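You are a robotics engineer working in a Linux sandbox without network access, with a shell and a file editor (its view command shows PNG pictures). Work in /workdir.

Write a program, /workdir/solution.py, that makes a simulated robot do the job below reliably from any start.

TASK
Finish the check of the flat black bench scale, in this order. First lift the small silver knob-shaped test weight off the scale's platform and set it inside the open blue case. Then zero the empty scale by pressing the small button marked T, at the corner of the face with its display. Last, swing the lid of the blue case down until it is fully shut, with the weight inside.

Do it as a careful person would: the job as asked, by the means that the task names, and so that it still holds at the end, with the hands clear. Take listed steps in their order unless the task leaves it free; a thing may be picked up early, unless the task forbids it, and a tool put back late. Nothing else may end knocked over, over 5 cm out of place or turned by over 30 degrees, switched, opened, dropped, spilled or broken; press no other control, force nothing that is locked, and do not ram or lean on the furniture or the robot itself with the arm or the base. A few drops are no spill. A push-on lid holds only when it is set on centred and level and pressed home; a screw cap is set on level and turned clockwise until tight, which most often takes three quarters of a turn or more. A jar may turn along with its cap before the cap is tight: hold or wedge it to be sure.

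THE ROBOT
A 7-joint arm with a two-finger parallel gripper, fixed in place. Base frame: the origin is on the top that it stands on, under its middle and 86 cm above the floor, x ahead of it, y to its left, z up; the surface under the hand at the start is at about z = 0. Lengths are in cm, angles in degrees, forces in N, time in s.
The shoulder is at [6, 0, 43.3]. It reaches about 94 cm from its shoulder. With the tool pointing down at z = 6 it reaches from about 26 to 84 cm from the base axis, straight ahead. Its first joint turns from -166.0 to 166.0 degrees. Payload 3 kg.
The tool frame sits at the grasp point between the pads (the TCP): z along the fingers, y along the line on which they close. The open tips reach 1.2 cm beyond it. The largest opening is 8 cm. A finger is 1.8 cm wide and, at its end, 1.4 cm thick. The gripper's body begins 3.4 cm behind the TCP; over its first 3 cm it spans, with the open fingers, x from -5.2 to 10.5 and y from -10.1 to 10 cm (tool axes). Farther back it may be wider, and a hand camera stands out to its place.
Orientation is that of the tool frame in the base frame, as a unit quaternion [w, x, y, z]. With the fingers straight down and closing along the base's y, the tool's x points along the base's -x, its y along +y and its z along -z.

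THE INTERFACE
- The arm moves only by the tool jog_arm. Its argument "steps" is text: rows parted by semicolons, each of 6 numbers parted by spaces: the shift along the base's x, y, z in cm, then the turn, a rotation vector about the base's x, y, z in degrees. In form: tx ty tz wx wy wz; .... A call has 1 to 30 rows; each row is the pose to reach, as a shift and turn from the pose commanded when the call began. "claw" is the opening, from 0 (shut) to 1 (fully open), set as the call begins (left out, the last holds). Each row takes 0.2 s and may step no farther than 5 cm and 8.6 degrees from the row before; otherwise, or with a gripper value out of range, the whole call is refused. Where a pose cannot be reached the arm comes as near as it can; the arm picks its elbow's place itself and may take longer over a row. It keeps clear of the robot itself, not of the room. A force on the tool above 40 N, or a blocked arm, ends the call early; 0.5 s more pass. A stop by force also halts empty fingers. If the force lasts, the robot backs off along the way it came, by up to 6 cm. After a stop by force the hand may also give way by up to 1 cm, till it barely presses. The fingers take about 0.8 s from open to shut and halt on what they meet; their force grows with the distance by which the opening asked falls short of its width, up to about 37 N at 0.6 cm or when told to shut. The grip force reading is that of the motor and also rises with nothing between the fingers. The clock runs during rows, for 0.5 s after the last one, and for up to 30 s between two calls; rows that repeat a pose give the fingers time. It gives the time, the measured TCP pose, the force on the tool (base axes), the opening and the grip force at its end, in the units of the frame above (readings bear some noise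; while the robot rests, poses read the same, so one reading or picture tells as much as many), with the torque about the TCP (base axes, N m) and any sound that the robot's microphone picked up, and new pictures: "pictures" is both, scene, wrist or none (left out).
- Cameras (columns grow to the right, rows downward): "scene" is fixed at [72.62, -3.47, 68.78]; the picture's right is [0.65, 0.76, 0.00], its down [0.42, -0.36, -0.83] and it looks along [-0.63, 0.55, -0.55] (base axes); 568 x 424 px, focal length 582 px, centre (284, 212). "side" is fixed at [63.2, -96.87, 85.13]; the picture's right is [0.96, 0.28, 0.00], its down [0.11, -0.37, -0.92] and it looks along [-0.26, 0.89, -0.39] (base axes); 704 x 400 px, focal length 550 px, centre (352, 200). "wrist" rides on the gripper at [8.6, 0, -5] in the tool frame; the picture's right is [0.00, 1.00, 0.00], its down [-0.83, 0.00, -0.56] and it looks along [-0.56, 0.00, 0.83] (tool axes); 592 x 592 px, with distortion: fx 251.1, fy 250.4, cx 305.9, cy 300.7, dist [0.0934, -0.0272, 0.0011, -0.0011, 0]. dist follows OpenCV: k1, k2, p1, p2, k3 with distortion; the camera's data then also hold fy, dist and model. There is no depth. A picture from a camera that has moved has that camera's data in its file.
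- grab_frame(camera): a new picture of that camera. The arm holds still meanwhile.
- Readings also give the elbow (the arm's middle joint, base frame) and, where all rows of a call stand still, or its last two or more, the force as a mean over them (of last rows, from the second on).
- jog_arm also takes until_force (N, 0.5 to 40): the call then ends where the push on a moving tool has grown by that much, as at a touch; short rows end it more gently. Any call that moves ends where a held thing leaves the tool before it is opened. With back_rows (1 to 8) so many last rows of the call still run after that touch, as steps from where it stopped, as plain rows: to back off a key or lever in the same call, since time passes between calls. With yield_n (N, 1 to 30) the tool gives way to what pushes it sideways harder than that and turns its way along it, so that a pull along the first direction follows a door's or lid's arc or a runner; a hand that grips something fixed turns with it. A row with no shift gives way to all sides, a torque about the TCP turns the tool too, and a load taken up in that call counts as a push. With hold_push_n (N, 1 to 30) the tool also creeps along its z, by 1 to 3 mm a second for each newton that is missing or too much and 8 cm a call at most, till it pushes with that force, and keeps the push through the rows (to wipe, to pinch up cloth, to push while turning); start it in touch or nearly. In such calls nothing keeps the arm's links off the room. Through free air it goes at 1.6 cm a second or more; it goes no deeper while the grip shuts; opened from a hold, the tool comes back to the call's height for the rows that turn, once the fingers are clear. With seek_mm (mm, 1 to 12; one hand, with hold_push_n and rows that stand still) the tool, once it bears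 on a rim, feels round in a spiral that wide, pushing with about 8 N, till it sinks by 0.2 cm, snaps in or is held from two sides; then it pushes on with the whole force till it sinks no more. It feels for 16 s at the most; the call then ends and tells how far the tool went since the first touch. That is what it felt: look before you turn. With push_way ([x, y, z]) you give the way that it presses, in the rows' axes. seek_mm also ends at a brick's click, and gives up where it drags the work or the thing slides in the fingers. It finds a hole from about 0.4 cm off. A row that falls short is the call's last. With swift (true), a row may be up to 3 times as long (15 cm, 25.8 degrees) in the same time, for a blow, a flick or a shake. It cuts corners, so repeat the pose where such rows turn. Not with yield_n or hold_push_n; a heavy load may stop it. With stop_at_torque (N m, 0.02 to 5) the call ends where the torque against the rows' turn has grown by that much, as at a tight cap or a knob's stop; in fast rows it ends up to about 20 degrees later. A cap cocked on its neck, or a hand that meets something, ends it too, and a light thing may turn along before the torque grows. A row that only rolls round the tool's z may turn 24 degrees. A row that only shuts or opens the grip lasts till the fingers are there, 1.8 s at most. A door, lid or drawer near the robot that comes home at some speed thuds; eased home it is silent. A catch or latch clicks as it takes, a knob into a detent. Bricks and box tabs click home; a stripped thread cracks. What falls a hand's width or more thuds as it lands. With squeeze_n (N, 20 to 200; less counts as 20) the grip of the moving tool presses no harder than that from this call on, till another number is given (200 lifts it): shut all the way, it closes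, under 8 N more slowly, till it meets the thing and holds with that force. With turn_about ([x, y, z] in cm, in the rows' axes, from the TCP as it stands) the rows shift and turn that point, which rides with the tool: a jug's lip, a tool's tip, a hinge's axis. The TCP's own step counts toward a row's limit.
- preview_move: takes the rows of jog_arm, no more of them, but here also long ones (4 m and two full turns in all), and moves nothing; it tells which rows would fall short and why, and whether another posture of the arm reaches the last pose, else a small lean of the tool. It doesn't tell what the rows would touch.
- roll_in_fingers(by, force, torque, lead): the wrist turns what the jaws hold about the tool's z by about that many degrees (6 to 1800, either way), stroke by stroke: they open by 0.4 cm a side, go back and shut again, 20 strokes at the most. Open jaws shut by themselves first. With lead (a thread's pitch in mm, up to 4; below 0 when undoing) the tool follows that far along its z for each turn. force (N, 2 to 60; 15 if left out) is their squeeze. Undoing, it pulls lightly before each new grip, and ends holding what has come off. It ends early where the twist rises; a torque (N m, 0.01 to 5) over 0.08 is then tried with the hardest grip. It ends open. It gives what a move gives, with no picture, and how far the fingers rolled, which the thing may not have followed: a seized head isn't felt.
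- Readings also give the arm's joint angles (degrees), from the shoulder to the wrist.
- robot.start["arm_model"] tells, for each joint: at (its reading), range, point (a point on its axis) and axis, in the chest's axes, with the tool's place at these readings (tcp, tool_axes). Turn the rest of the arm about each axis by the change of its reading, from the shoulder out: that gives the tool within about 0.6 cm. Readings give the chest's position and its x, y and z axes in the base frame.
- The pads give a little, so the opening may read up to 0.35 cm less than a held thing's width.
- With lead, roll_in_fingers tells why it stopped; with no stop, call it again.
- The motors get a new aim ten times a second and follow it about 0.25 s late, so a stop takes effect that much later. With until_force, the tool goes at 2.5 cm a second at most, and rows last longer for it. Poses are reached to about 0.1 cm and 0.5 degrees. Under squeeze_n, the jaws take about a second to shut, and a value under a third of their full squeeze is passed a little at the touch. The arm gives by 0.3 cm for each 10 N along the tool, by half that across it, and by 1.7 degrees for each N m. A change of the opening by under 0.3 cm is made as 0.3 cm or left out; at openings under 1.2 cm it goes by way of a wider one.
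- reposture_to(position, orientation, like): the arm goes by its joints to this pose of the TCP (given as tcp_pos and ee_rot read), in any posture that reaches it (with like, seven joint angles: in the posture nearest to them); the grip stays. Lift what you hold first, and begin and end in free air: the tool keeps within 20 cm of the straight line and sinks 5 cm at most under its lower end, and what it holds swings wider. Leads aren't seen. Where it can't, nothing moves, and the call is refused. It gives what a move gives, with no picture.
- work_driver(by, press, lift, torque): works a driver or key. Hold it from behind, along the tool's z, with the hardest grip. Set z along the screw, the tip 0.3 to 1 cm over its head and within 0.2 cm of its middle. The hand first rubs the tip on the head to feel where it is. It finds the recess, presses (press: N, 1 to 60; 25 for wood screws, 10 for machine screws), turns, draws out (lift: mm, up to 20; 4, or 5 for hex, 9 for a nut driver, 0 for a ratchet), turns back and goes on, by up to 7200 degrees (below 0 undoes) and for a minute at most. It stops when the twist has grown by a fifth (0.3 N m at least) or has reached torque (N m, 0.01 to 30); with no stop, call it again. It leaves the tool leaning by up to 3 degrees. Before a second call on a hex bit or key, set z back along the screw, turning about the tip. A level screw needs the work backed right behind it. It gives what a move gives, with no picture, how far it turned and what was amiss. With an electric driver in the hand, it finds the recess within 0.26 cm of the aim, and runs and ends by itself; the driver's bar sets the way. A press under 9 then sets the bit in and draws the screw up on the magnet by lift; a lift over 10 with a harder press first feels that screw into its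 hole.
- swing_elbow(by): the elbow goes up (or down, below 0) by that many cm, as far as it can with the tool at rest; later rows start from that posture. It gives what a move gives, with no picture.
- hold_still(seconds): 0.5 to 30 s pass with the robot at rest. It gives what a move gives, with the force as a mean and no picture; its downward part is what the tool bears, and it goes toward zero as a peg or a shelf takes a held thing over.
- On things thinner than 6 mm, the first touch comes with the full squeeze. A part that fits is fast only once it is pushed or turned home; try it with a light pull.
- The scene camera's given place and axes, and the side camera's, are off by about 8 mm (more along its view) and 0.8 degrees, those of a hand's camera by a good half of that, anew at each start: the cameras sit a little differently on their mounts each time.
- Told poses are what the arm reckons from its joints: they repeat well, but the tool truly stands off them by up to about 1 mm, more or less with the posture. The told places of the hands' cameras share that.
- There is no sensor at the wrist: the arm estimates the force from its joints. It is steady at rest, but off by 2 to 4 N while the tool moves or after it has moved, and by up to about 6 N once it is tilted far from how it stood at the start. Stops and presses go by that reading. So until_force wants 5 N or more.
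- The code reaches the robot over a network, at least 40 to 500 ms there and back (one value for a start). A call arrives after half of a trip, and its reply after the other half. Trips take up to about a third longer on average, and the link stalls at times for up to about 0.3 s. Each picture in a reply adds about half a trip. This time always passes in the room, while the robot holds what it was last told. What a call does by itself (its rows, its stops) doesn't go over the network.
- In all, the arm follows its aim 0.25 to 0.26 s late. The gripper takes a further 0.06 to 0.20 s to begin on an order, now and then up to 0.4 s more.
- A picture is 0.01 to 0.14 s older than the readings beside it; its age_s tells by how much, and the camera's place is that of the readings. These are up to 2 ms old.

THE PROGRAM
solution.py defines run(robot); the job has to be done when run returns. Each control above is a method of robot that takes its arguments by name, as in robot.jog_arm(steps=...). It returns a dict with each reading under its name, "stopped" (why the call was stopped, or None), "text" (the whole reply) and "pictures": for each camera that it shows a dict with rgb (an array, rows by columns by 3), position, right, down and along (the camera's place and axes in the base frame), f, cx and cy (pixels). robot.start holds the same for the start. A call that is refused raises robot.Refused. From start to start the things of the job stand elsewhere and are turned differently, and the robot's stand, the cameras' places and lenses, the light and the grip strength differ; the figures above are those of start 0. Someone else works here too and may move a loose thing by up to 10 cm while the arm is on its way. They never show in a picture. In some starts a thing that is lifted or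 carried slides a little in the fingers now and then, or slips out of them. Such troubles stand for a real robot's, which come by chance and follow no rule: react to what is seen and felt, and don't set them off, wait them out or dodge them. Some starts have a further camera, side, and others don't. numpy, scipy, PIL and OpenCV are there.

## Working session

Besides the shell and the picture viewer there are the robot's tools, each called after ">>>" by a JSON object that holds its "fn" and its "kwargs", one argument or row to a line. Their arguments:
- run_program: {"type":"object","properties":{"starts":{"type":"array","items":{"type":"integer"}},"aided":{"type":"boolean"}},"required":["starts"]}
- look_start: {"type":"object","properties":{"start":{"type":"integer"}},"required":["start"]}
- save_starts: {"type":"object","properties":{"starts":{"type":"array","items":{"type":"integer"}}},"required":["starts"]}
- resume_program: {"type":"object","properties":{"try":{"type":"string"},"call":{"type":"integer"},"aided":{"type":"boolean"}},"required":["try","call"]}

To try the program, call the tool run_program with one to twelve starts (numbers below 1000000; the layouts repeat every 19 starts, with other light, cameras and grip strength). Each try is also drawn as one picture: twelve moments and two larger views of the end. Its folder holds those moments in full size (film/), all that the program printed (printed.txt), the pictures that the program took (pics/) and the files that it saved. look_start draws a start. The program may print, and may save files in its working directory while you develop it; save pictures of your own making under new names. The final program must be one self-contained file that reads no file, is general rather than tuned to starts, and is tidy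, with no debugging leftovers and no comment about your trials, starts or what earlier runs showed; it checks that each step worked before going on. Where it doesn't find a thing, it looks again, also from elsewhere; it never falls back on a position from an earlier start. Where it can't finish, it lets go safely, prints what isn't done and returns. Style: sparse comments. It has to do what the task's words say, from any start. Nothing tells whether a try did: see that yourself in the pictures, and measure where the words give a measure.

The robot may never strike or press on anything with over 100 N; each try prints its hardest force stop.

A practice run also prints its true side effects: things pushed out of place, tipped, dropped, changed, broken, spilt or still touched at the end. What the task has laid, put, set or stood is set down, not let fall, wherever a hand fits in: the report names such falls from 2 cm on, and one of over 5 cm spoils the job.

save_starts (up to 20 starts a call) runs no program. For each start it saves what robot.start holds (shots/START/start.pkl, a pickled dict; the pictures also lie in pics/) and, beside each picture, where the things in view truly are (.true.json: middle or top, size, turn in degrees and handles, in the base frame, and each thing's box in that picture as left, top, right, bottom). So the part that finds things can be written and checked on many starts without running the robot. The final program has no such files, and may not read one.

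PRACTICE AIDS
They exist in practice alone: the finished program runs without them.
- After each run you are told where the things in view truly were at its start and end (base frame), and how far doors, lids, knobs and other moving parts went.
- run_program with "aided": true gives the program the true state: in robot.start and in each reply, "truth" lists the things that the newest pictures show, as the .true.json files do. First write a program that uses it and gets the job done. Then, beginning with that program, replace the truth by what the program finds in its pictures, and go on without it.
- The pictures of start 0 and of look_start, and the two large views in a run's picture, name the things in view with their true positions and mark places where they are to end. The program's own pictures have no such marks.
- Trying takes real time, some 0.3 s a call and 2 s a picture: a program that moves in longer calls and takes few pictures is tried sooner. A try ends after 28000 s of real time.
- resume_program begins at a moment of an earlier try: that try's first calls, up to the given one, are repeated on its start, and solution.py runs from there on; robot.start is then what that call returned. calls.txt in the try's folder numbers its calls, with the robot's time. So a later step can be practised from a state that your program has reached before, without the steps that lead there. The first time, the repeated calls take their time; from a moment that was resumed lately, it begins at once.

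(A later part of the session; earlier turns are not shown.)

```bash
cd /workdir && cat src/d_find.py
```

```text
def level_grid(middle, half, step, z):
    xs, ys = (np.arange(m - half, m + half + step / 2, step) for m in middle[:2])
    x, y = np.meshgrid(xs, ys)
    return np.stack([x, y, np.full_like(x, z)], axis=-1)


def case_hulls(case):
    return to_world(case, CASE_HULL), to_world(case, swing(LID_HULL, case[3]))


def smooth_mean(values, kernel):
    """The mean of the known values under a kernel, and the share that was known."""
    layers = np.dstack([np.nan_to_num(values), np.isfinite(values)]).astype(np.float32)
    total, share = cv2.split(cv2.filter2D(layers, -1, kernel.astype(np.float32) / kernel.sum(),
                                          borderType=cv2.BORDER_CONSTANT))
    return total / np.maximum(share, 0.01), share


def peaks(score, size, count):
    """The indices of the highest local maxima."""
    found = np.argwhere((score == ndimage.maximum_filter(score, size)) & (score > 0))
    return [tuple(at) for at in found[np.argsort(-score[tuple(found.T)])[:count]]]


def search_scale(views):
    """Rough places [x, y, yaw] of dark slabs of the scale's size on a lighter top."""
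    step = 0.75
    grid = level_grid([20.0, 0.0], 85.0, step, SCALE_TOP)
    patch = level_grid([0.0, 0.0], 22 * step, step, 0.0)
    levels = [np.log(view.read(np.where(view.blue, np.nan, view.grey) * without(view, [stand_hull()]), grid) + 10)
              for view in views]
    yaws, scores = np.arange(0.0, 180.0, 6.0), []
    for yaw in yaws:
        rim = box_distance(to_local([0.0, 0.0, yaw], patch)[..., :2], SCALE_HALF, 2.0)
        total, weight = 0.0, 0.5
        for level in levels:
            dark, on_face = smooth_mean(level, rim < -0.5)
            light, around = smooth_mean(level, (rim > 0.5) & (rim < 2.8))
            spread = np.sqrt(np.maximum(smooth_mean(level ** 2, rim < -0.5)[0] - dark ** 2, 0))
            total, weight = total + on_face * around * (light - dark - 0.5 * spread), weight + on_face * around
        scores.append(total / weight)
    best, yaw = np.max(scores, axis=0), yaws[np.argmax(scores, axis=0)]
    return [np.array([*grid[at][:2], yaw[at] - flip]) for at in peaks(best, 9, 3) for flip in (0.0, 180.0)
            if best[at] > max(0.15, 0.6 * best.max())]


def blue_overlap(views, case):
    """How well the case's silhouette covers the blue in the pictures, from 0 to 1."""
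    hulls, both, either = case_hulls(case), 0.0, 1.0
    for view in views:
        drawn = np.zeros(view.blue.shape, np.uint8)[::2, ::2].copy()
        for hull in hulls:
            pixels = view.project(hull)
            pixels = pixels[np.isfinite(pixels).all(axis=1)]
            if len(pixels) > 2:
                cv2.fillConvexPoly(drawn, cv2.convexHull(np.int32(pixels * 8)), 1, shift=4)
        drawn, blue = (drawn > 0) & (view.free[::2, ::2] > 0), view.blue[::2, ::2] & (view.free[::2, ::2] > 0)
        area = (np.linalg.norm(view.origin - hulls[0].mean(axis=0)) / view.focal[0]) ** 2 * 4
        both += area * np.count_nonzero(drawn & blue)
        either += area * np.count_nonzero(drawn | blue)
    return both / either


def search_case(views, angle):
    """Rough [x, y, yaw, lid angle] of the blue case."""
    grid = np.concatenate([level_grid([20.0, 0.0], 85.0, 2.0, z).reshape(-1, 3) for z in (2.0, 6.0, 10.0)])
    votes = np.array([view.read(view.blue.astype(np.float32), grid) for view in views])
    votes = np.nansum(votes > 0.5, axis=0) - np.nansum(votes < 0.5, axis=0)
    if votes.max() < 1:
        return None
    middle = np.median(grid[votes == votes.max()], axis=0)
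    body = np.vstack(case_hulls([0.0, 0.0, 0.0, angle])).mean(axis=0)

    def polish(guess, size, rounds):
        simplex = guess + np.vstack([np.zeros(3), np.diag([size, size, 4 * size])])
        result = minimize(lambda p: -blue_overlap(views, [*p, angle]), guess, method="Nelder-Mead",
                          options={"initial_simplex": simplex, "maxfev": rounds})
        return result.fun, result.x

    tries = [polish(np.array([*(middle - turn(UP, yaw) @ body)[:2], yaw]), 3.0, 30) for yaw in range(0, 360, 30)]
    tries = [polish(guess, 1.5, 60) for _, guess in sorted(tries, key=lambda t: t[0])[:3]]
    cost, guess = min(tries, key=lambda t: t[0])
    return np.array([*guess, angle]) if cost < -0.45 else None


def scale_outlines(view, scale, case):
    for hull, image, spacing in ((SCALE_HULL, -view.grey, 1.0), (DISPLAY_HULL, view.grey, 0.5)):
        points, ways = view.outline(to_world(scale, hull), spacing)
        keep = points[:, 2] > 1.0
        for other in case_hulls(case) if case is not None else ():
            keep &= ~view.covered(other, points)
        yield "scale", image, points[keep], ways[keep], 6.0


def case_outlines(view, case):
    base, lid = case_hulls(case)
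    for part, hull, other in (("base", base, lid), ("lid", lid, base)):
        points, ways = view.outline(hull, 1.0)
        local = to_local(case, points)
        local = swing(local, -case[3]) if part == "lid" else local
        keep = ~view.covered(other, points) & ~((np.abs(local[:, 0]) < 4) & (local[:, 1] < -5) & (local[:, 2] > 3))
        yield part, view.tint, points[keep], ways[keep], 4.0


def refine(views, scale, case, calibrate=(), reaches=(8, 4, 2.5)):
    """Fits the places, and the errors of the named cameras, to the edges in the pictures.

    Gives scale, case and, for each, the share of its visible outline that matches.
    """
    errors = {view.name: view.error for view in views if view.name in calibrate}
    spread = [[0.5] * 3 + [0.45] * 3 if name == "wrist" else [0.8, 0.8, 1.5] + [0.8] * 3 for name in errors]
    spread = np.concatenate([np.array([0.5, 0.5, 2.0, 0.5, 0.5, 2.0, 1.0]) * (20.0 if errors else 1.0)] + spread)
    x = np.concatenate([np.zeros(3) if scale is None else scale, np.zeros(4) if case is None else case, *errors.values()])
    prior = np.r_[x[:7], np.zeros(len(x) - 7)]

    def carry(part, x, points, back=False):
        place, angle = (x[:3], 0.0) if part == "scale" else (x[3:6], x[6] * (part == "lid"))
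        return swing(to_local(place, points), -angle) if back else to_world(place, swing(points, angle))

    def misses(x):
        for i, error in enumerate(errors.values()):
            error[:] = x[7 + 6 * i:13 + 6 * i]
        return [np.nan_to_num(((view.project(carry(part, x, points)) - found) * normals).sum(axis=1))
                for view, part, points, normals, found, _ in matches]

    for reach in reaches:
        matches = []
        for view in views:
            outlines = [] if scale is None else list(scale_outlines(view, x[:3], None if case is None else x[3:7]))
            for part, image, points, ways, least in outlines + ([] if case is None else list(case_outlines(view, x[3:7]))):
                if len(points):
                    slack = max(1.0, 0.14 * view.focal[0] / np.linalg.norm(points - view.origin, axis=1).mean())
                    normals, found, in_sight, good = view.edges(image, points, ways, reach * slack, least)
                    matches.append((view, part, carry(part, x, points[good], True), normals[good] / slack,
                                    found[good], in_sight.sum()))
        x = least_squares(lambda x: np.concatenate(misses(x) + [(x - prior) / spread]), x,
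                          loss="cauchy", f_scale=reach / 3, x_scale=spread, max_nfev=8).x
    tally = {"scale": np.array([0.0, 8.0]), "case": np.array([0.0, 8.0])}
    for miss, (_, part, *_, in_sight) in zip(misses(x), matches):
        tally["scale" if part == "scale" else "case"] += np.count_nonzero(np.abs(miss) < 1.5), in_sight
    fit = {thing: near / count for thing, (near, count) in tally.items()}
    return None if scale is None else x[:3], None if case is None else x[3:7], fit


def without(view, hulls, margin=4):
    """A picture that is 1 outside the bodies' silhouettes and NaN on them."""
    drawn = np.zeros(view.grey.shape, np.uint8)
    for hull in hulls:
        points, _ = view.outline(hull)
        pixels = view.project(points)
        pixels = pixels[np.isfinite(pixels).all(axis=1)]
        if len(pixels) > 2:
            cv2.fillConvexPoly(drawn, cv2.convexHull(np.int32(pixels)), 1)
    return np.where(ndimage.maximum_filter(drawn, 2 * margin + 1), np.nan, 1.0)


def stand_hull():
    return hull_points([(z, *STAND_HALF, 0.5) for z in (5.0, STAND_TOP)]) + [*STAND_MIDDLE, 0.0]


def find_bench(views, things):
    """The bench's edges round the things, as (outward normal, offset, whether a wall may stand there)."""
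    step, reach = 0.5, 60.0
    middles = np.array([hull.mean(axis=0) * [1, 1, 0] for hull in things])
    middle = (middles.min(axis=0) + middles.max(axis=0)) / 2
    grid = level_grid(middle, reach, step, -0.3)
    slopes = []
    for view in views:
        level = np.log(view.read(view.grey * without(view, [*things, stand_hull()]), grid) + 10)
        gy, gx = np.gradient(level, step)
        seen = np.isfinite(gx + gy)
        slopes.append(np.column_stack([grid[seen][:, :2] - middle[:2], gx[seen], gy[seen]]))
    x, y, gx, gy = np.vstack(slopes).T
    count = int(2 * reach / step)

    def side(angle):
        c, s = np.cos(np.radians(angle)), np.sin(np.radians(angle))
        out = x * c + y * s
        near = (np.abs(y * c - x * s) < 32) & (out > max(((middles - middle) @ [c, s, 0]).max() - 4.0, 4.0))
        fall = -(gx[near] * c + gy[near] * s) - np.abs(gy[near] * c - gx[near] * s)
        bins = np.minimum((out[near] / step + 0.5).astype(int), count)
        score = np.bincount(bins, np.clip(fall, 0, 0.1), count + 1) / (np.bincount(bins, None, count + 1) + 60)
        score = ndimage.gaussian_filter1d(score, 0.8)
        score -= ndimage.median_filter(score, 21)
        first = np.flatnonzero((score >= 0.6 * score.max()) & (score == ndimage.maximum_filter1d(score, 5)))[0]
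        return score.max(), first * step

    def best_of(angles):
        return max(angles, key=lambda a: sum(side(a + k)[0] for k in (0, 90, 180, 270)))

    angle = best_of(best_of(np.arange(0.0, 90.0, 2.0)) + np.arange(-1.5, 1.6, 0.5))
    edges = []
    for k in (0, 90, 180, 270):
        normal = turn(UP, angle + k)[:, 0]
        if normal @ middle > -0.7 * np.linalg.norm(middle):
            strength, offset = side(angle + k)
            offset = offset + middle @ normal if strength > 0.008 else (np.vstack(things) @ normal).max() + 5.0
            edges.append((normal, offset, all(view.origin @ normal < offset + 15 for view in views)))
    return edges


def weight_hulls(tilt, yaw):
    """The head and stem of the weight at rest on z = 0, with the head's middle over the origin."""
    ring = turn(UP, np.arange(0.0, 360.0, 15.0))[..., 0]
    axes = turn(UP, yaw) @ turn([0.0, 1.0, 0.0], tilt)
    hulls = [np.vstack([radius * ring + (z - 0.5) * UP for z, radius in part]) @ axes.T for part in WEIGHT_PARTS]
    return [hull - min(h[:, 2].min() for h in hulls) * UP for hull in hulls]


def edge_field(view, scale, grid, step):
    """The brightness on a grid, without the scale's markings, and its edges as strength times e^(2i angle)."""
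    plain = view.rgb[..., 0] * without(view, [to_world(scale, DISPLAY_HULL), to_world(scale, BUTTON_HULL)], 1)
    level = ndimage.gaussian_filter(np.log(view.read(plain, grid) + 15), 0.8, truncate=2.0)
    down, right = np.gradient(level, step)
    return level, (right + 1j * down) ** 2 * (1.0 / (right ** 2 + down ** 2 + 0.25 ** 2))


def ground(scale, case, points):
    """The height of whatever the weight would rest on at these points."""
    on_scale = box_distance(to_local(scale, points)[..., :2], SCALE_HALF, 2.0) < 0.9
    in_case = box_distance(to_local(case, points)[..., :2], [10.2, 6.6], 2.0) < 0.0
    return np.maximum(SCALE_TOP * on_scale, CASE_FLOOR * in_case)


def weight_outline(view, foot, posture, level):
    """The weight's silhouette cast on a level plane: complex offsets from the foot, and e^(2i angle) of the normals."""
    head, stem = (hull + foot for hull in weight_hulls(*posture))
    ends = []
    for hull, other in ((head, stem), (stem, head)):
        points, ways = view.outline(hull, 0.25)
        keep = ~view.covered(other, points, -0.001) | ((hull is stem) & (points[:, 2] > foot[2] + 2.4))
        ends.append(np.array([points, points + 0.05 * ways])[:, keep] - view.origin)
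    ends = np.concatenate(ends, axis=1)
    spots, ahead = (ends * (level - view.origin[2]) / ends[..., 2:] + view.origin - foot) @ [1.0, 1j, 0.0]
    return spots, -np.exp(2j * np.angle(ahead - spots))


def fit_weight(views, scale, case, near):
    """Matches the weight close to a point on the ground. Gives score, foot, tilt and yaw."""
    postures = [(0.0, 0.0)] + [(WEIGHT_LIES, yaw) for yaw in np.arange(0.0, 360.0, 20.0)]
    step, half, shifts = 0.1, 70, np.arange(-15, 16)
    grid, inner = level_grid(near, half * step, step, near[2] + 1.0), np.ix_(half + shifts, half + shifts)
    radius = np.linalg.norm(level_grid([0.0, 0.0], 2.8, step, 0.0), axis=-1)
    scores, count = np.zeros((len(postures), len(shifts), len(shifts))), 0.6
    for view in views:
        ray = view.origin - grid[half, half]
        length = np.linalg.norm(ray)
        sight = grid[half, half] + np.outer(np.arange(2.0, min(30.0, length), 0.3), ray / length)
        if np.isnan(view.read(view.grey, grid[half, half])) or ray[2] < 0.45 * length or case_distance(case, sight).min() < 0:
            continue
        level, field = edge_field(view, scale, grid, step)
        (disc, on_disc), (ring, on_ring) = (smooth_mean(level, zone) for zone in (radius < 1.4, abs(radius - 2.4) < 0.4))
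        shine = 0.25 * (np.clip(disc - ring, 0.0, 1.0) * on_disc * (on_ring > 0.3))[inner]
        trust, field = min(1.0, view.focal[0] / length / 8.0), np.nan_to_num(field)
        count += trust
        for score, posture in zip(scores, postures):
            spots, normals = weight_outline(view, near, posture, near[2] + 1.0)
            rows, columns = (np.clip(np.add.outer(np.rint(part / step).astype(int) + half, shifts), 0, 2 * half)
                             for part in (spots.imag, spots.real))
            match = (field[rows[:, :, None], columns[:, None]] * normals.conj()[:, None, None]).real.mean(axis=0)
            score += trust * (match + shine)
    scores *= ground(scale, case, grid[inner]) == near[2]
    i, row, column = np.unravel_index(scores.argmax(), scores.shape)
    return scores.max() / count, grid[inner][row, column] - UP, *postures[i]


def find_weight(views, scale, case, near, reach):
    """The weight, standing or lying within reach of a point, as (foot, tilt, yaw), or None."""
    step = 0.2
    grid = level_grid(near, reach + 2.0, step, 0.0)
    grid[..., 2] = ground(scale, case, grid)
    disc = np.linalg.norm(level_grid([0.0, 0.0], 1.8, step, 0.0), axis=-1) < 1.85
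    roundness, count, red = 0.0, 0.5, 0.0
    for view in views:
        field = edge_field(view, scale, grid + UP, step)[1]
        strength, seen = smooth_mean(np.abs(field), disc)
        straight = np.hypot(smooth_mean(field.real, disc)[0], smooth_mean(field.imag, disc)[0])
        roundness, count = roundness + seen * (strength - straight), count + seen
        red += np.nan_to_num(view.read(view.red.astype(np.float32), grid + UP))
    allowed = ~ndimage.binary_fill_holes(ndimage.binary_dilation(red > 0.5 * count, iterations=3))
    allowed &= np.linalg.norm(grid[..., :2] - near[:2], axis=-1) < reach
    fits = [fit_weight(views, scale, case, np.array([*grid[row, column, :2], z]))
            for row, column in peaks(roundness / count * allowed, 11, 8)
            for z in np.unique(grid[max(row - 5, 0):row + 6, max(column - 5, 0):column + 6, 2])]
    fits.sort(key=lambda fit: -fit[0])
    debug('weight', *[(round(float(f[0]), 2), f[1].round(1).tolist(), f[2], float(f[3])) for f in fits[:1] + [f for f in fits if np.linalg.norm(f[1] - fits[0][1]) > 3][:2]])
    return fits[0][1:] if fits and fits[0][0] > 0.25 else None
```

```bash
cd /workdir && cat src/e_plan.py
```

```text
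def shortfall(value, wanted):
    return np.maximum(wanted - value, 0.0)


def raised(pose, by):
    return np.asarray(pose) + np.multiply.outer(by, [0.0, 0.0, 1.0, 0.0, 0.0, 0.0])


def at_height(pose, z):
    return raised(pose, z - np.asarray(pose)[..., 2])


class Planner:
    """Chooses poses and ways that keep the arm off the things and the walls."""

    def __init__(self, arm):
        self.arm = arm
        self.scale = self.case = None
        self.edges = []
        self.indoors = np.zeros((1, 3))

    def things(self):
        hulls = [] if self.scale is None else [to_world(self.scale, SCALE_HULL)]
        return hulls + ([] if self.case is None else list(case_hulls(self.case)))

    def distances(self, points, lid=None):
        z = points[..., 2]
        found = [z, prism_distance(box_distance(points[..., :2] - STAND_MIDDLE, STAND_HALF), z, 0.0, STAND_TOP),
                 np.linalg.norm(points[..., :2] - POST_MIDDLE, axis=-1) - POST_RADIUS]
        if self.scale is not None:
            flat = box_distance(to_local(self.scale, points)[..., :2], SCALE_HALF, 2.0)
            found.append(prism_distance(flat, z, 0.0, SCALE_TOP))
        if self.case is not None:
            found.append(case_distance([*self.case[:3], self.case[3] if lid is None else lid], points))
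        return np.minimum.reduce(found)

    def wall_gap(self, centres, radii):
        """A wall stands beyond the bench's edge and beyond all points known to be indoors."""
        gap = np.full(len(centres), 50.0)
        for normal, offset, walled in self.edges:
            if walled:
                limit = max(offset + 1.0, (self.indoors @ normal).max())
                gap = np.minimum(gap, (limit - centres @ normal - radii).min(axis=1))
        return gap

    def risk(self, centres, radii, lid=None, touching=False):
        """0 where all is well clear, about HIT where something would be touched."""
        first = 2 * len(FINGER_SPHERES) if touching else 0
        gap = (self.distances(centres[:, first:], lid) - radii[first:]).min(axis=1)
        wall = self.wall_gap(centres, radii)
        return (2.0 * shortfall(gap, 2.2) ** 2 + 30.0 * shortfall(gap, 0.5)
                + 0.5 * shortfall(wall, 1.5) ** 2 + 4.0 * shortfall(wall, -1.0))

    def cost(self, poses, opening, lid=None, touching=False, seed=None):
        q, room = self.arm.solve(poses, seed)
        return self.risk(*self.arm.spheres(q, opening), lid, touching) + 0.4 * shortfall(room, 6.0) ** 2 + 100.0 * (room < 1)

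    def yaws(self, poses):
        """The poses with their yaws brought into the wrist's range."""
        poses = np.array(poses, float).reshape(-1, 6)
        middle = self.arm.bearing(poses) - self.arm.limits[6].mean()
        poses[:, 3] = middle + wrap(poses[:, 3] - middle)
        return poses

    def from_above(self, poses, opening, heights=(0.0, 3.0, 6.0, 10.0, 14.0)):
        """The cost of coming straight down to each pose, with the fingers free to touch at the end."""
        return np.max([self.cost(raised(poses, h), opening, touching=h < 4) for h in heights], axis=0)

    def reaches(self, point, leans):
        poses = self.yaws([[*point, yaw, *lean] for yaw in np.arange(0.0, 360.0, 15.0) for lean in leans])
        return poses, 0.012 * np.abs(poses[:, 3] - self.arm.bearing(poses)) + 0.08 * np.linalg.norm(poses[:, 4:], axis=1)

    def set_down(self, pitches, grip):
        """For each pitch of the tool, the best pose to set the weight down in, and its cost."""
        options = np.array(list(itertools.product((-5.5, -3, 0, 3, 5.5), (-2.6, -1.3, 0, 1.3, 2.6), range(0, 360, 12), pitches)))
        points = to_world(self.case, np.column_stack([options[:, :2], np.full(len(options), CASE_FLOOR + grip)]))
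        poses = self.yaws(np.column_stack([points, self.case[2] + 90 + options[:, 2], 0 * options[:, 3], options[:, 3]]))
        cost = (options[:, 0] / 6) ** 2 + (options[:, 1] / 2.5) ** 2 + 0.08 * np.abs(options[:, 3])
        spheres = hand_spheres(RELEASE)
        centres = place_spheres(poses[:, :3], tool_axes(poses), spheres)
        cost += 4.0 * shortfall((self.distances(centres[:, :2 * len(FINGER_SPHERES)] + UP) - 1.0).min(axis=1), 1.0)
        rough = cost + self.risk(centres, spheres[:, 3], touching=True)
        best = {}
        for pitch in pitches:
            some = np.argsort(np.where(options[:, 3] == pitch, rough, np.inf))[:150]
            total = cost[some] + self.from_above(poses[some], RELEASE)
            best[pitch] = poses[some[total.argmin()]], total.min()
        return best

    def pick_and_set(self, point, grip, yaws=None):
        """The poses in which to take the weight and to set it down; both lean alike."""
        places = self.set_down((0.0, -8.0, 8.0, 15.0), grip)
        poses, cost = self.reaches(point, [(0.0, pitch) for pitch in places])
        if yaws is not None:
            poses = self.yaws([[*point, yaw, 0.0, pitch] for yaw in yaws for pitch in places])
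            cost = np.zeros(len(poses))
        cost += self.from_above(poses, PICK_OPENING)
        cost += [places[p[5]][1] + 0.01 * abs(p[3] - places[p[5]][0][3]) for p in poses]
        pick = poses[cost.argmin()]
        debug('pick', pick, 'place', places[pick[5]], cost.min())
        return pick, places[pick[5]][0], cost.min()

    def press(self, point):
        """A pose in which the lowest part of the shut fingertips meets the point."""
        poses, cost = self.reaches(point, [(0, 0), (0, 8), (0, -8), (0, 16), (0, -16), (0, 24), (0, -24)])
        lowest = np.column_stack([0.6 * np.sign(poses[:, 5]) * -1, 0 * cost, TIP + 0 * cost])
        poses[:, :3] -= (tool_axes(poses) @ lowest[..., None])[..., 0]
        cost += self.from_above(poses, 0.0)
        debug('press', poses[cost.argmin()], cost.min())
        return poses[cost.argmin()], cost.min()

    def lid_edge(self, along, angle):
        """The axis of the rounded edge between the lid's top and its front."""
        local = np.multiply.outer(along, [1.0, 0.0, 0.0]) + [0.0, LID_ROUNDING - 6.7, HINGE[2] + 3.0 - LID_ROUNDING]
        return to_world(self.case, swing(local, angle))

    def behind_edge(self, along, angle, turns):
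        """Poses, turned as given, with the shut fingertips just behind the lid's edge."""
        poses = np.column_stack([self.lid_edge(along, angle), turns])
        axes, hinge = tool_axes(poses), turn(UP, self.case[2])[:, 0]
        inward = axes[..., 2] - np.outer(axes[..., 2] @ hinge, hinge)
        inward /= np.linalg.norm(inward, axis=1, keepdims=True)
        behind = np.cross(hinge, inward)
        spheres = hand_spheres(0.0)[:8]
        tips = place_spheres(0 * inward, axes, spheres)
        front = ((tips @ behind[..., None])[..., 0] - spheres[:, 3]).min(axis=1)
        depth = (tips[:, :4].mean(axis=1) * inward).sum(axis=1)
        poses[:, :3] += behind * (LID_ROUNDING + HOOK_GAP - front)[:, None] + inward * (HOOK_DEPTH - depth)[:, None]
        return poses

    def sweep(self):
        """Poses in which the fingertips get behind the lid and swing it past its balance, and the cost."""
        leans = [(0, 0)] + list(itertools.product((12, 24, 34, 42), (-50, -25, 0, 25, 50)))
        along, yaw, lean, way = np.array([(along, yaw, *lean) for along in (-7.5, -5.5, -3, 0, 3, 5.5, 7.5)
                                          for yaw in range(0, 360, 15) for lean in leans]).T
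        skew = np.radians(way - yaw)
        turns = np.column_stack([self.case[2] + 90 + yaw, lean * np.sin(skew), -lean * np.cos(skew)])
        poses = self.yaws(self.behind_edge(along, self.case[3], turns))
        spheres = hand_spheres(0.0)
        centres = place_spheres(poses[:, :3], tool_axes(poses), spheres)
        cost = 0.04 * lean + (lean / 30) ** 4 + 0.01 * np.abs(way) + (along / 7) ** 2
        cost += 8.0 * shortfall(self.wall_gap(centres, spheres[:, 3]), 0.3)
        some = np.argsort(cost + self.risk(centres, spheres[:, 3], touching=True))[:400]
        angles = np.linspace(self.case[3], min(LID_TIPS, self.case[3] / 2), 10)
        stages = np.array([self.behind_edge(along[some], angle, poses[some, 3:] * [1, share, share])
                           for angle, share in zip(angles, np.linspace(1, 0, 10))])
        risks = [self.cost(stages[i], 0.0, lid=angles[i], touching=True) for i in (0, 3, 6, 9)]
        cost = cost[some] + np.max(risks + [self.cost(self.drawn_back(stages[0], 5.0), 0.0)], axis=0)
        debug('hook', [v[some[cost.argmin()]] for v in (along, yaw, lean, way)], stages[0, cost.argmin()], cost.min())
        return stages[:, cost.argmin()], cost.min()

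    def slide(self):
        """Poses in which a finger inside the case draws it forward, if that makes needed room behind the lid."""
        case, cramped = self.case, self.sweep()[1]
        forward = turn(UP, case[2]) @ [0.0, -1.0, 0.0]
        self.case = case + [*(SLIDE * forward[:2]), 0.0, 0.0]
        roomy, base = self.sweep()[1], case_hulls(self.case)[0]
        self.case = case
        fits = box_distance(to_local(self.scale, base)[:, :2], SCALE_HALF, 2.0).min() > 1.0
        fits &= all(base.mean(axis=0) @ normal < offset - 5.0 for normal, offset, _ in self.edges)
        if not fits or cramped < roomy + 4.0:
            return None
        inside = to_world(case, [0.0, -4.0, 3.8])
        poses = self.yaws([[*inside, case[2] + yaw, 0.0, 0.0] for yaw in (90, -90, 0, 180)])
        ends = poses + np.outer(SLIDE + np.array([1.5, 1.5, 1.0, 1.0]), [*forward, 0.0, 0.0, 0.0])
        cost = np.maximum(self.from_above(poses, 0.0), self.cost(ends, 0.0, touching=True))
        debug('slide', cramped, roomy, cost)
        return (poses[cost.argmin()], ends[cost.argmin()]) if cost.min() < HIT else None

    @staticmethod
    def drawn_back(poses, by):
        return poses - by * np.concatenate([tool_axes(poses)[..., 2], 0 * poses[..., :3]], axis=-1)

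    def home(self, z=SURVEY_HEIGHT):
        """A pose over the things that are known, on the robot's side of the case."""
        places = [place[:2] for place in (self.scale, self.case) if place is not None]
        middle = np.mean(places, axis=0)
        if self.scale is None:
            middle -= 14.0 * middle / np.linalg.norm(middle)
        elif self.case is not None:
            middle = 0.6 * self.scale[:2] + 0.4 * self.case[:2]
        return np.array([*middle, z, self.arm.bearing(middle), 0.0, 0.0])

    def way_cost(self, way, opening):
        poses = between(way, 2.5, 10.0)
        cost = self.cost(poses, opening)
        return cost.max() + cost.mean() + 0.03 * len(poses)

    def route(self, start, goal, opening):
        """A way for a hand in free air: straight, or up and over, or by the middle of the bench."""
        ways = [[start, goal]]
        for z in (16.0, CLEAR_HEIGHT, SURVEY_HEIGHT + 2):
            up, over = at_height(start, max(start[2], z)), at_height(goal, max(goal[2], z))
            ways += [[start, up, over, goal]]
            for pose in (up, over):
                ways += [[start, up, np.r_[self.home(max(z, pose[2]))[:3], pose[3:]], over, goal]]
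            ways += [[start, up, np.r_[self.home(z)[:3], start[3], 0, 0], np.r_[self.home(z)[:3], goal[3], 0, 0], over, goal]]
        costs = [self.way_cost(way, opening) for way in ways]
        debug('route', np.argmin(costs), min(costs))
        return ways[np.argmin(costs)]

    def carry_route(self, start, goal):
        """A level way round the lid, so that the weight stays low, unless going over it is much safer."""
        spheres = np.vstack([hand_spheres(1.5), [0.0, 0.0, 1.8, 1.0]])

        def toll(poses):
            cost = 1.0 + self.risk(place_spheres(poses[:, :3], tool_axes(poses), spheres), spheres[:, 3])
            cost += 5.0 * (np.abs(self.arm.bearing(poses) - poses[:, 3] - self.arm.limits[6].mean()) > 158)
            return cost + sum(0.5 * shortfall(offset - poses[:, :3] @ normal, 7.0) for normal, offset, _ in self.edges)

        def price(way):
            poses = between(way, 1.0, 5.0)
            return (toll(poses[1:]) * np.linalg.norm(np.diff(poses, axis=0) * [1, 1, 1, 0.1, 0, 0], axis=1)).sum()

        ends = np.array([start, goal])[:, [0, 1, 3]]
        steps, margin = np.array([2.0, 2.0, 15.0]), np.array([22.0, 22.0, 95.0])
        ticks = [np.arange(*span) for span in zip(ends.min(axis=0) - margin, ends.max(axis=0) + margin, steps)]
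        nodes = np.stack(np.meshgrid(*ticks, indexing="ij"), axis=-1)
        index = np.arange(nodes.size // 3).reshape(nodes.shape[:3])
        poses = np.tile(start, (index.size, 1))
        poses[:, [0, 1, 3]] = nodes.reshape(-1, 3)
        tolls, links = toll(poses), []
        for move in itertools.product((-1, 0, 1), repeat=3):
            if move > (0, 0, 0):
                a, b = (index[tuple(slice(max(s * m, 0), n + min(s * m, 0)) for m, n in zip(move, index.shape))].ravel()
                        for s in (1, -1))
                links.append(((tolls[a] + tolls[b]) * np.linalg.norm(move * steps * [1, 1, 0.1]), a, b))
        lengths, a, b = (np.concatenate(column) for column in zip(*links))
        first, node = (np.linalg.norm((nodes.reshape(-1, 3) - end) / steps, axis=1).argmin() for end in ends)
        _, previous = dijkstra(sparse.coo_matrix((lengths, (a, b)), (index.size,) * 2), directed=False, indices=first,
                               return_predecessors=True)
        chain = [goal]
        while node != first:
            node = previous[node]
            chain.insert(0, poses[node])
        chain[:1] = [start] if len(chain) > 1 else [start, goal]
        low, i = [start], 0
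        while i < len(chain) - 1:
            i = next(j for j in range(len(chain) - 1, i, -1)
                     if j == i + 1 or price([chain[i], chain[j]]) < 1.03 * price(chain[i:j + 1]))
            low.append(chain[i])
        high = self.route(start, goal, 1.5)
        debug('carry', len(low), self.way_cost(low, 1.5), self.way_cost(high, 1.5))
        return low if self.way_cost(low, 1.5) < self.way_cost(high, 1.5) + 6.0 else high

    def joint_route(self, start, goal):
        """Postures from start to goal along which the tool stays near its straight line and clear of the room."""
        count = int(np.abs(goal - start)[:6].max() / 18.0)
        line = np.linspace(start, goal, count + 2)
        if count < 2:
            return line[-1:]
        ends = self.arm.forward(line[[0, -1]])[0][6][0]

        def strain(inner):
            q = np.vstack([start, inner.reshape(-1, 7), goal])
            position, axes = self.arm.forward(q)[0][6]
            centres, radii = self.arm.spheres(q, 8.0)
            return np.concatenate([np.diff(q, axis=0).ravel() / 10, np.diff(position, axis=0).ravel() / 2,
                                   (position - np.linspace(*ends, len(q))).ravel() / 6, 4 * (axes[..., 2] + UP).ravel(),
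                                   np.sqrt(self.risk(centres, radii + 3.0))])

        low, high = (np.tile(bound, count) for bound in (self.arm.limits + [4.0, -4.0]).T)
        inner = least_squares(strain, np.clip(line[1:-1].ravel(), low + 0.1, high - 0.1), bounds=(low, high), max_nfev=40).x
        return np.vstack([inner.reshape(-1, 7), goal])
```

```bash
cd /workdir && cat src/f_job.py src/z_dev.py dev.py rep.py exp_drop.py
```

```text
class Bumped(Exception):
    """The arm met something, or fell short, on its way."""


class Hand:
    """Moves the tool through poses and takes pictures."""

    def __init__(self, robot):
        self.robot, self.arm = robot, Arm(robot.start)
        self.errors = {name: np.zeros(6) for name in robot.start["pictures"]}
        self.clicks = 0
        self.note(robot.start)

    def note(self, reply):
        self.joints, self.width = np.array(reply["joint angles"]), reply["grip_width"]
        axes = Rotation.from_quat(np.roll(reply["ee_rot"], -1)).as_matrix()
        self.pose = pose_of(reply["tcp_pos"], axes, self.arm.bearing(reply["tcp_pos"]) - self.joints[6])
        self.clicks += "click" in str(reply.get("heard"))
        return reply

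    def jog(self, poses, **options):
        turns = Rotation.from_matrix(tool_axes(poses) @ tool_axes(self.pose).T).as_rotvec(degrees=True)
        rows = np.hstack([poses[:, :3] - self.pose[:3], turns])
        steps = "; ".join(" ".join(f"{value:.3f}" for value in row) for row in rows)
        return self.note(self.robot.jog_arm(steps=steps, **options))

    def move(self, way, shift=2.5, **options):
        """Follows the way. Gives the reason if it was stopped."""
        poses = between([self.pose, *way], shift, 7.0)[1:]
        for part in np.array_split(poses, (len(poses) + 21) // 22):
            stopped = self.jog(part, **options)["stopped"]
            if stopped:
                return stopped
        return None

    def go(self, way, shift=2.5, **options):
        """Follows a way on which nothing should be touched."""
        if self.move(way, shift, **options) or np.linalg.norm(self.pose[:3] - way[-1][:3]) > 1.0:
            raise Bumped

    def feel(self, goal, force=6.0):
        """Creeps towards the goal. Tells whether it touched something."""
        return self.move([goal], 0.2, until_force=force) is not None

    def grip(self, opening, **options):
        self.jog(np.tile(self.pose, (5, 1)), claw=opening / 8.0, **options)

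    def reposture(self, joints):
        position, axes = (part[0] for part in self.arm.forward(joints)[0][6])
        orientation = np.roll(Rotation.from_matrix(axes).as_quat(), 1)
        reply = self.robot.reposture_to(position=position.tolist(), orientation=orientation.tolist(), like=joints.tolist())
        if self.note(reply)["stopped"]:
            raise Bumped

    def views(self, pictures):
        views = []
        for name, picture in pictures.items():
            centres, radii = self.arm.spheres(self.joints, self.width, camera=name != "wrist")
            views.append(View(name, picture, self.errors.setdefault(name, np.zeros(6)), centres[0], radii))
        return views

    def look(self, side=False):
        pictures = dict(self.jog(np.tile(self.pose, (2, 1)), pictures="both")["pictures"])
        if side and "side" in self.errors:
            pictures.update(self.robot.grab_frame(camera="side")["pictures"])
        return self.views(pictures)


class Job:
    def __init__(self, robot):
        self.hand = Hand(robot)
        self.plan = Planner(self.hand.arm)
        self.holding = False

    def travel(self, goal, opening):
        self.hand.go(self.plan.route(self.hand.pose, goal, opening)[1:], claw=opening / 8.0)

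    def identify(self, views):
        """Seeks scale and case afresh and fits the cameras' errors. Tells whether both were found."""
        for error in self.hand.errors.values():
            error[:] = 0.0
        latest = list({view.name: view for view in views}.values())
        scale, case = search_scale(views[-5:]), search_case(views[-5:], LID_OPEN)
        if scale is not None or case is not None:
            scale, case, fit = refine(views, scale, case, calibrate=self.hand.errors)
            debug('identify', scale, case, fit, self.hand.errors)
            self.plan.scale = scale if fit["scale"] > 0.5 else None
            self.plan.case = case if fit["case"] > 0.35 else None
            return min(fit.values()) > 0.6
        return False

    def locate(self, views):
        """Follows scale and case into new pictures. Gives the names of those that were seen."""
        plan = self.plan
        scale, case, fit = refine(views, plan.scale, plan.case)
        debug('locate', scale, case, fit)
        for angle in (LID_OPEN, 0.0, 50.0):
            other = search_case(views, angle) if fit["case"] < 0.7 else None
            if other is not None:
                _, other, new = refine(views, None, other)
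                debug('   other case', other, new)
                if new["case"] > fit["case"] + 0.05:
                    case, fit["case"] = other, new["case"]
        other = search_scale(views) if fit["scale"] < 0.6 else None
        if other is not None:
            other, _, new = refine(views, other, case)
            debug('   other scale', other, new)
            if new["scale"] > fit["scale"] + 0.05:
                scale, fit["scale"] = other, new["scale"]
        seen = {thing for thing in fit if fit[thing] > 0.55}
        plan.scale = scale if "scale" in seen else plan.scale
        plan.case = case if "case" in seen else plan.case
        return seen

    def survey(self):
        """Finds the things and the bench's edges from above, in pictures from several sides."""
        hand, plan = self.hand, self.plan
        self.identify(hand.views(hand.robot.start["pictures"]))
        for attempt in range(4):
            home = plan.home(SURVEY_HEIGHT + 3.0 * attempt) if plan.things() else plan.yaws(hand.pose * [1, 1, 1, 1, 0, 0])[0]
            home[3] = hand.arm.bearing(home)
            first = 60.0 if hand.pose[3] > home[3] else -60.0
            poses = [home + [0.0, 0.0, 0.0, yaw, 0.0, 0.0] for yaw in (first, 0.0, -first)]
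            try:
                for joints in plan.joint_route(hand.joints, hand.arm.solve(poses[0])[0][0]):
                    hand.reposture(joints)
            except hand.robot.Refused:
                pass
            views = []
            for pose in poses:
                hand.go([pose], claw=1.0)
                last = hand.look(side=pose is poses[-1])
                views += last
            if self.identify(views):
                plan.edges, plan.indoors = find_bench(views, plan.things()), np.vstack(plan.things())
                debug('edges', plan.edges)
                return views
        raise Unfinished("the scale and the open case were not both found")

    def find_weight(self, views):
        foot = weight_on_scale(views, self.plan.scale)
        if foot is None:
            return None
        fitted, share = fit_weight(views, foot)
        debug('weight', foot, fitted, share)
        return fitted if share > 0.35 else foot

    def stow(self, views):
        hand, plan = self.hand, self.plan
        foot = self.find_weight(views)
        for _ in range(4):
            if foot is None:
                raise Unfinished("the weight was not found")
            pick, place, cost = plan.pick_and_set(foot + GRIP_HEIGHT * UP, GRIP_HEIGHT)
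            self.travel(raised(pick, 6.0), PICK_OPENING)
            views = hand.look()
            self.locate(views)
            before, foot = foot, self.find_weight(views)
            if foot is not None and np.linalg.norm(foot - before) < 1.5:
                break
        pick[:2] = foot[:2]
        hand.go([raised(pick, 3.0)], 1.5)
        hand.go([pick], 0.4, until_force=8.0)
        hand.grip(0.0, squeeze_n=25)
        debug('width', hand.width)
        if hand.width < 0.6:
            raise Unfinished("the weight was not gripped")
        height = CASE_RIM + CARRY_CLEARANCE + GRIP_HEIGHT
        hand.go([at_height(pick, height)], 1.0)
        self.locate(hand.look())
        place = plan.set_down([pick[5]], GRIP_HEIGHT)[pick[5]][0]
        hand.go(plan.carry_route(hand.pose, at_height(place, height))[1:], 1.5)
        self.locate(hand.look())
        debug('width', hand.width)
        hand.go([raised(place, 1.2)], 0.4, until_force=8.0)
        touched = hand.feel(raised(place, -0.5))
        debug('set down', touched, hand.pose[2] - place[2])
        hand.grip(RELEASE)
        hand.go([raised(hand.pose, 7.0)], 1.5)
        self.locate(hand.look())

    def tare(self):
        hand, plan = self.hand, self.plan
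        press, cost = plan.press(to_world(plan.scale, BUTTON))
        self.travel(raised(press, 6.0), 0.0)
        self.locate(hand.look())
        press, cost = plan.press(to_world(plan.scale, BUTTON))
        self.travel(raised(press, 3.0), 0.0)
        hand.go([raised(press, 0.8)], 0.4, until_force=8.0)
        clicks = hand.clicks
        touched = hand.feel(raised(press, -0.6))
        debug('tare', touched, hand.pose[2] - press[2], hand.clicks - clicks)
        hand.go([raised(press, 6.0)], 1.5)

    def shut(self):
        hand, plan = self.hand, self.plan
        self.locate(hand.look())
        slide = plan.slide()
        if slide is not None:
            self.travel(raised(slide[0], 5.0), 0.0)
            hand.go([slide[0]], 0.4, until_force=8.0)
            hand.move([slide[1]], 0.4, until_force=10.0)
            hand.go([0.75 * slide[1] + 0.25 * slide[0], raised(0.75 * slide[1] + 0.25 * slide[0], 6.0)], 1.0)
            self.locate(hand.look())
        stages, cost = plan.sweep()
        self.travel(plan.drawn_back(stages[0], 5.0), 0.0)
        self.locate(hand.look(side=True))
        stages, cost = plan.sweep()
        self.travel(plan.drawn_back(stages[0], 5.0), 0.0)
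        hand.go([stages[0]], 0.4, until_force=7.0)
        clicks = hand.clicks
        hand.move(stages[1:], 0.8)
        hand.go([raised(hand.pose, 4.0)])
        plan.case[3] = 0.0
        self.locate(hand.look())
        debug('shut', plan.case, hand.clicks - clicks)
        if plan.case[3] < 15:
            press, cost = plan.press(to_world(plan.case, [0.0, -3.5, LID_TOP]))
            self.travel(raised(press, 4.0), 0.0)
            hand.go([raised(press, 1.5)], 0.4, until_force=8.0)
            touched = hand.feel(raised(press, -0.6))
            debug('lid press', touched, hand.pose[2] - press[2], hand.clicks - clicks)
            hand.go([raised(press, 6.0)], 1.5)
        self.travel(plan.home(), 8.0)
        self.locate(hand.look())


def run(robot):
    job = Job(robot)
    try:
        job.stow(job.survey())
        job.tare()
        job.shut()
    except (Unfinished, Bumped) as trouble:
        print("Not done:", repr(trouble))


import pickle, time, traceback
np.set_printoptions(precision=2, suppress=True, linewidth=200)
_log, _lines, _run = [], [], run


def debug(*a):
    _lines.append(' '.join(f'{x:.2f}' if isinstance(x, float) else str({k: np.round(v, 2).tolist() for k, v in x.items()}) if isinstance(x, dict) else str(x) for x in a))


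class _Spy:
    def __init__(self, robot):
        self._r, self.start, self.Refused, self._T = robot, robot.start, robot.Refused, {}
        _log.append(('start', {}, robot.start))
        self._truth(robot.start)

    def _truth(self, r):
        for t in r.get('truth') or []:
            if t['name'] == 'lunch box' and 'top' not in t:
                continue
            p = t.get('pivot') or t.get('centre') or t.get('top')
            key = (p, t.get('now'), t.get('tilt'), t.get('yaw'))
            if self._T.get(t['name']) != key and 'button' not in t['name']:
                debug('      TRUE', t['name'], key)
            self._T[t['name']] = key

    def __getattr__(self, name):
        def call(**kw):
            r = getattr(self._r, name)(**kw)
            _log.append((name, kw, r))
            known = ('text', 't', 'tcp_pos', 'ee_rot', 'ft_force', 'torque', 'grip_width', 'gripper_force', 'joint angles', 'elbow', 'chest position', 'chest axes', 'truth', 'pictures', 'stopped', 'mean force', 'taken')
            debug(f'  #{len(_log)-1}', name, r.get('t'), kw.get('steps', '').count(';') + 1, *[f'{k}={v}' for k, v in kw.items() if k in ('claw', 'until_force', 'pictures')], r.get('tcp_pos'), r.get('grip_width'), 'F', r.get('ft_force'),
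                  np.round(r.get('joint angles', [])).astype(int), (r['stopped'] or '')[:90], *[f'{k}: {r[k]}' for k in r if k not in known and 'joints allow' not in k])
            self._truth(r)
            return r
        return call


def run(robot):
    t = time.process_time()
    try:
        _run(_Spy(robot))
    except Exception:
        debug(traceback.format_exc())
        print('CRASH', traceback.format_exc()[-600:])
    debug('cpu', time.process_time() - t)
    open('debug.txt', 'w').write('\n'.join(_lines) + '\n')
    pickle.dump(_log, open('log.pkl', 'wb'))
import pickle, json, glob, numpy as np, cv2
def load(i):
    s=pickle.load(open(f'/workdir/shots/{i}/start.pkl','rb'))
    T={}
    for f in glob.glob(f'/workdir/shots/{i}/pics/*.true.json'):
        for t in json.load(open(f))['things']:
            if t['name']=='lunch box' and 'top' in t: t['centre']=t['top']
            T[t['name']]=t
    if 'tint scale' not in T:
        b=T['tint scale tare button']['centre']; T['tint scale']={'centre':[b[0]-9.95,b[1]+2.2,.9],'yaw':45.}
    return s,T
def proj(p,P):
    d=P-p['position']; z=d@p['along']; z=np.where(z>0.5,z,np.nan)
    x=d@p['right']/z; y=d@p['down']/z
    if 'dist' in p:
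        k1,k2,p1,p2,k3=p['dist']; r2=x*x+y*y; k=1+k1*r2+k2*r2*r2+k3*r2**3
        k=np.where(r2<3,k,np.nan)
        x,y=x*k+2*p1*x*y+p2*(r2+2*x*x),y*k+p1*(r2+2*y*y)+2*p2*x*y
    return np.stack([p['cx']+p['f']*x,p['cy']+p.get('fy',p['f'])*y],-1)
def ortho(p,c,yaw,ur,vr,res,z=0):
    u,v=np.meshgrid(np.arange(ur[0],ur[1],res),np.arange(vr[1],vr[0],-res))
    a=np.radians(yaw); P=np.stack([c[0]+u*np.cos(a)-v*np.sin(a),c[1]+u*np.sin(a)+v*np.cos(a),u*0+z],-1)
    uv=np.nan_to_num(proj(p,P),nan=-10).astype(np.float32)
    return cv2.remap(p['rgb'],uv[...,0],uv[...,1],cv2.INTER_LINEAR)
def mkviews(L,arm,replies,errors=None):
    errors={} if errors is None else errors; V=[]; q=None
    for r in replies:
        if 'joint angles' in r: q=r['joint angles']; w=r['grip_width']
        for n,p in r.get('pictures',{}).items():
            c,rad=arm.spheres(np.array(q),w,camera=n!='wrist')
            V.append(L.View(n,p,errors.setdefault(n,np.zeros(6)),c[0],rad))
    return V,errors
def truths(T):
    return np.array([*T['tint scale']['centre'][:2],T['tint scale']['yaw']]),np.array([*T['lunch box']['centre'][:2],np.degrees(np.arctan2(*(-np.array(T['lunch box lid']['axis'][1::-1])))),T['lunch box lid']['now']])
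def draw(L,v,scale,case,S=2):
    im=cv2.resize(np.uint8(np.clip(v.rgb[:,:,::-1]*1.4*(.6+.4*v.free[...,None]),0,255)),None,fx=S,fy=S,interpolation=cv2.INTER_CUBIC)
    o=[]
    if scale is not None: o+=list(L.scale_outlines(v,scale,case))
    if case is not None: o+=list(L.case_outlines(v,case))
    for _,_,P,_,_ in o:
        for u in v.project(P):
            if np.isfinite(u).all(): cv2.circle(im,tuple(np.int32((u+.5)*S)),1,(0,255,255),-1)
    return im
np.set_printoptions(precision=2,suppress=True,linewidth=200)
def looks(L,d):
    """(call number, views, truth) for each look of a run, with the run's calibration"""
    import re,ast
    log=pickle.load(open(d+'/log.pkl','rb')); arm=L.Arm(log[0][2])
    line=[l for l in open(d+'/debug.txt') if l.startswith('identify')][-1]
    E={k:np.array(v) for k,v in ast.literal_eval(line[line.rindex('{'):]).items()}
    T={}; out=[]
    for n,(name,kw,r) in enumerate(log):
        for t in r.get('truth') or []:
            if t['name']=='lunch box' and 'top' in t: t['centre']=t['top']
            T[t['name']]=t
        if 'joint angles' in r: q=r['joint angles']; w=r['grip_width']
        V=[]
        for nm,p in (r.get('pictures') or {}).items():
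            c,rad=arm.spheres(np.array(q),w,camera=nm!='wrist'); V.append(L.View(nm,p,E[nm],c[0],rad))
        if V and name=='grab_frame': out[-1][1].extend(V)
        elif V: out.append((n,V,dict(T)))
    return out
"""Compact per-run summary from log.pkl and debug.txt"""
import sys, pickle, re, numpy as np, glob
np.set_printoptions(precision=2,suppress=True,linewidth=220)
for d in sys.argv[1:]:
    L=open(d+'/debug.txt').read().splitlines(); print('==',d)
    out=[]
    for l in L:
        if re.match(r'(identify)',l): out.append('id '+re.findall(r"\{'scale[^}]*\}",l)[0].replace("'scale': ",'').replace("'case': ",''))
        elif l.startswith('locate'): out.append(re.findall(r"\{'scale[^}]*\}",l)[0].replace("'scale': ",'').replace("'case': ",''))
        elif re.match(r'(width|set down|tare|shut|lid press|slide|cpu|   other|weight on|Trace)',l): out.append(l.strip())
        elif l.startswith('weight'): out.append('fit '+l.split()[-1])
        elif l.startswith('  #') and ('stopped' in l and 'until_force=6' not in l or 'reach' in l or 'leant' in l or 'thud' in l): out.append('\n   !!'+l+'\n')
    print(' | '.join(out))
    z=[re.findall(r'\[(.*?)\], None, (\d+)',l) for l in L if 'TRUE cabinet' in l]
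    print('   knob',' '.join(f"{k[0][0].replace(', ','/')}t{k[0][1]}" for k in z if k))


def _run(robot):
    job = Job(robot); hand, plan = job.hand, job.plan
    views = job.survey(); foot = job.find_weight(views)
    k = int(abs(robot.start['tcp_pos'][0]) * 100) % 5
    pick, place, cost = plan.pick_and_set(foot + GRIP_HEIGHT * UP, GRIP_HEIGHT)
    job.travel(raised(pick, 6.0), PICK_OPENING); hand.go([pick], 0.5); hand.grip(0.0, squeeze_n=25)
    height = CASE_RIM + CARRY_CLEARANCE + GRIP_HEIGHT
    hand.go([at_height(pick, height)], 1.0)
    way = between(plan.carry_route(hand.pose, at_height(place, height)), 0.3, 3)
    ds = box_distance(to_local(plan.scale, way[:, :3])[:, :2], SCALE_HALF, 2.0); dc = box_distance(to_local(plan.case, way[:, :3])[:, :2], [10.5, 6.9], 2.3)
    i = [np.argmax(np.minimum(ds, dc)), np.argmax(ds > 0.3), np.argmax(dc < 0.5), np.argmax(dc < -0.8), np.argmax(ds > -0.6)][k]
    debug('MODE', k)
    hand.go(list(way[:i + 1:4]) + [way[i]], 1.5)
    hand.grip(6.0)
    spot = hand.pose.copy()
    hand.go([at_height(spot, 14.0)]); hand.look()
    for yaw in (60, 0, -60):
        home = plan.home(); home[3] += yaw
        job.travel(home, 8.0); hand.look(side=yaw == 0)
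```

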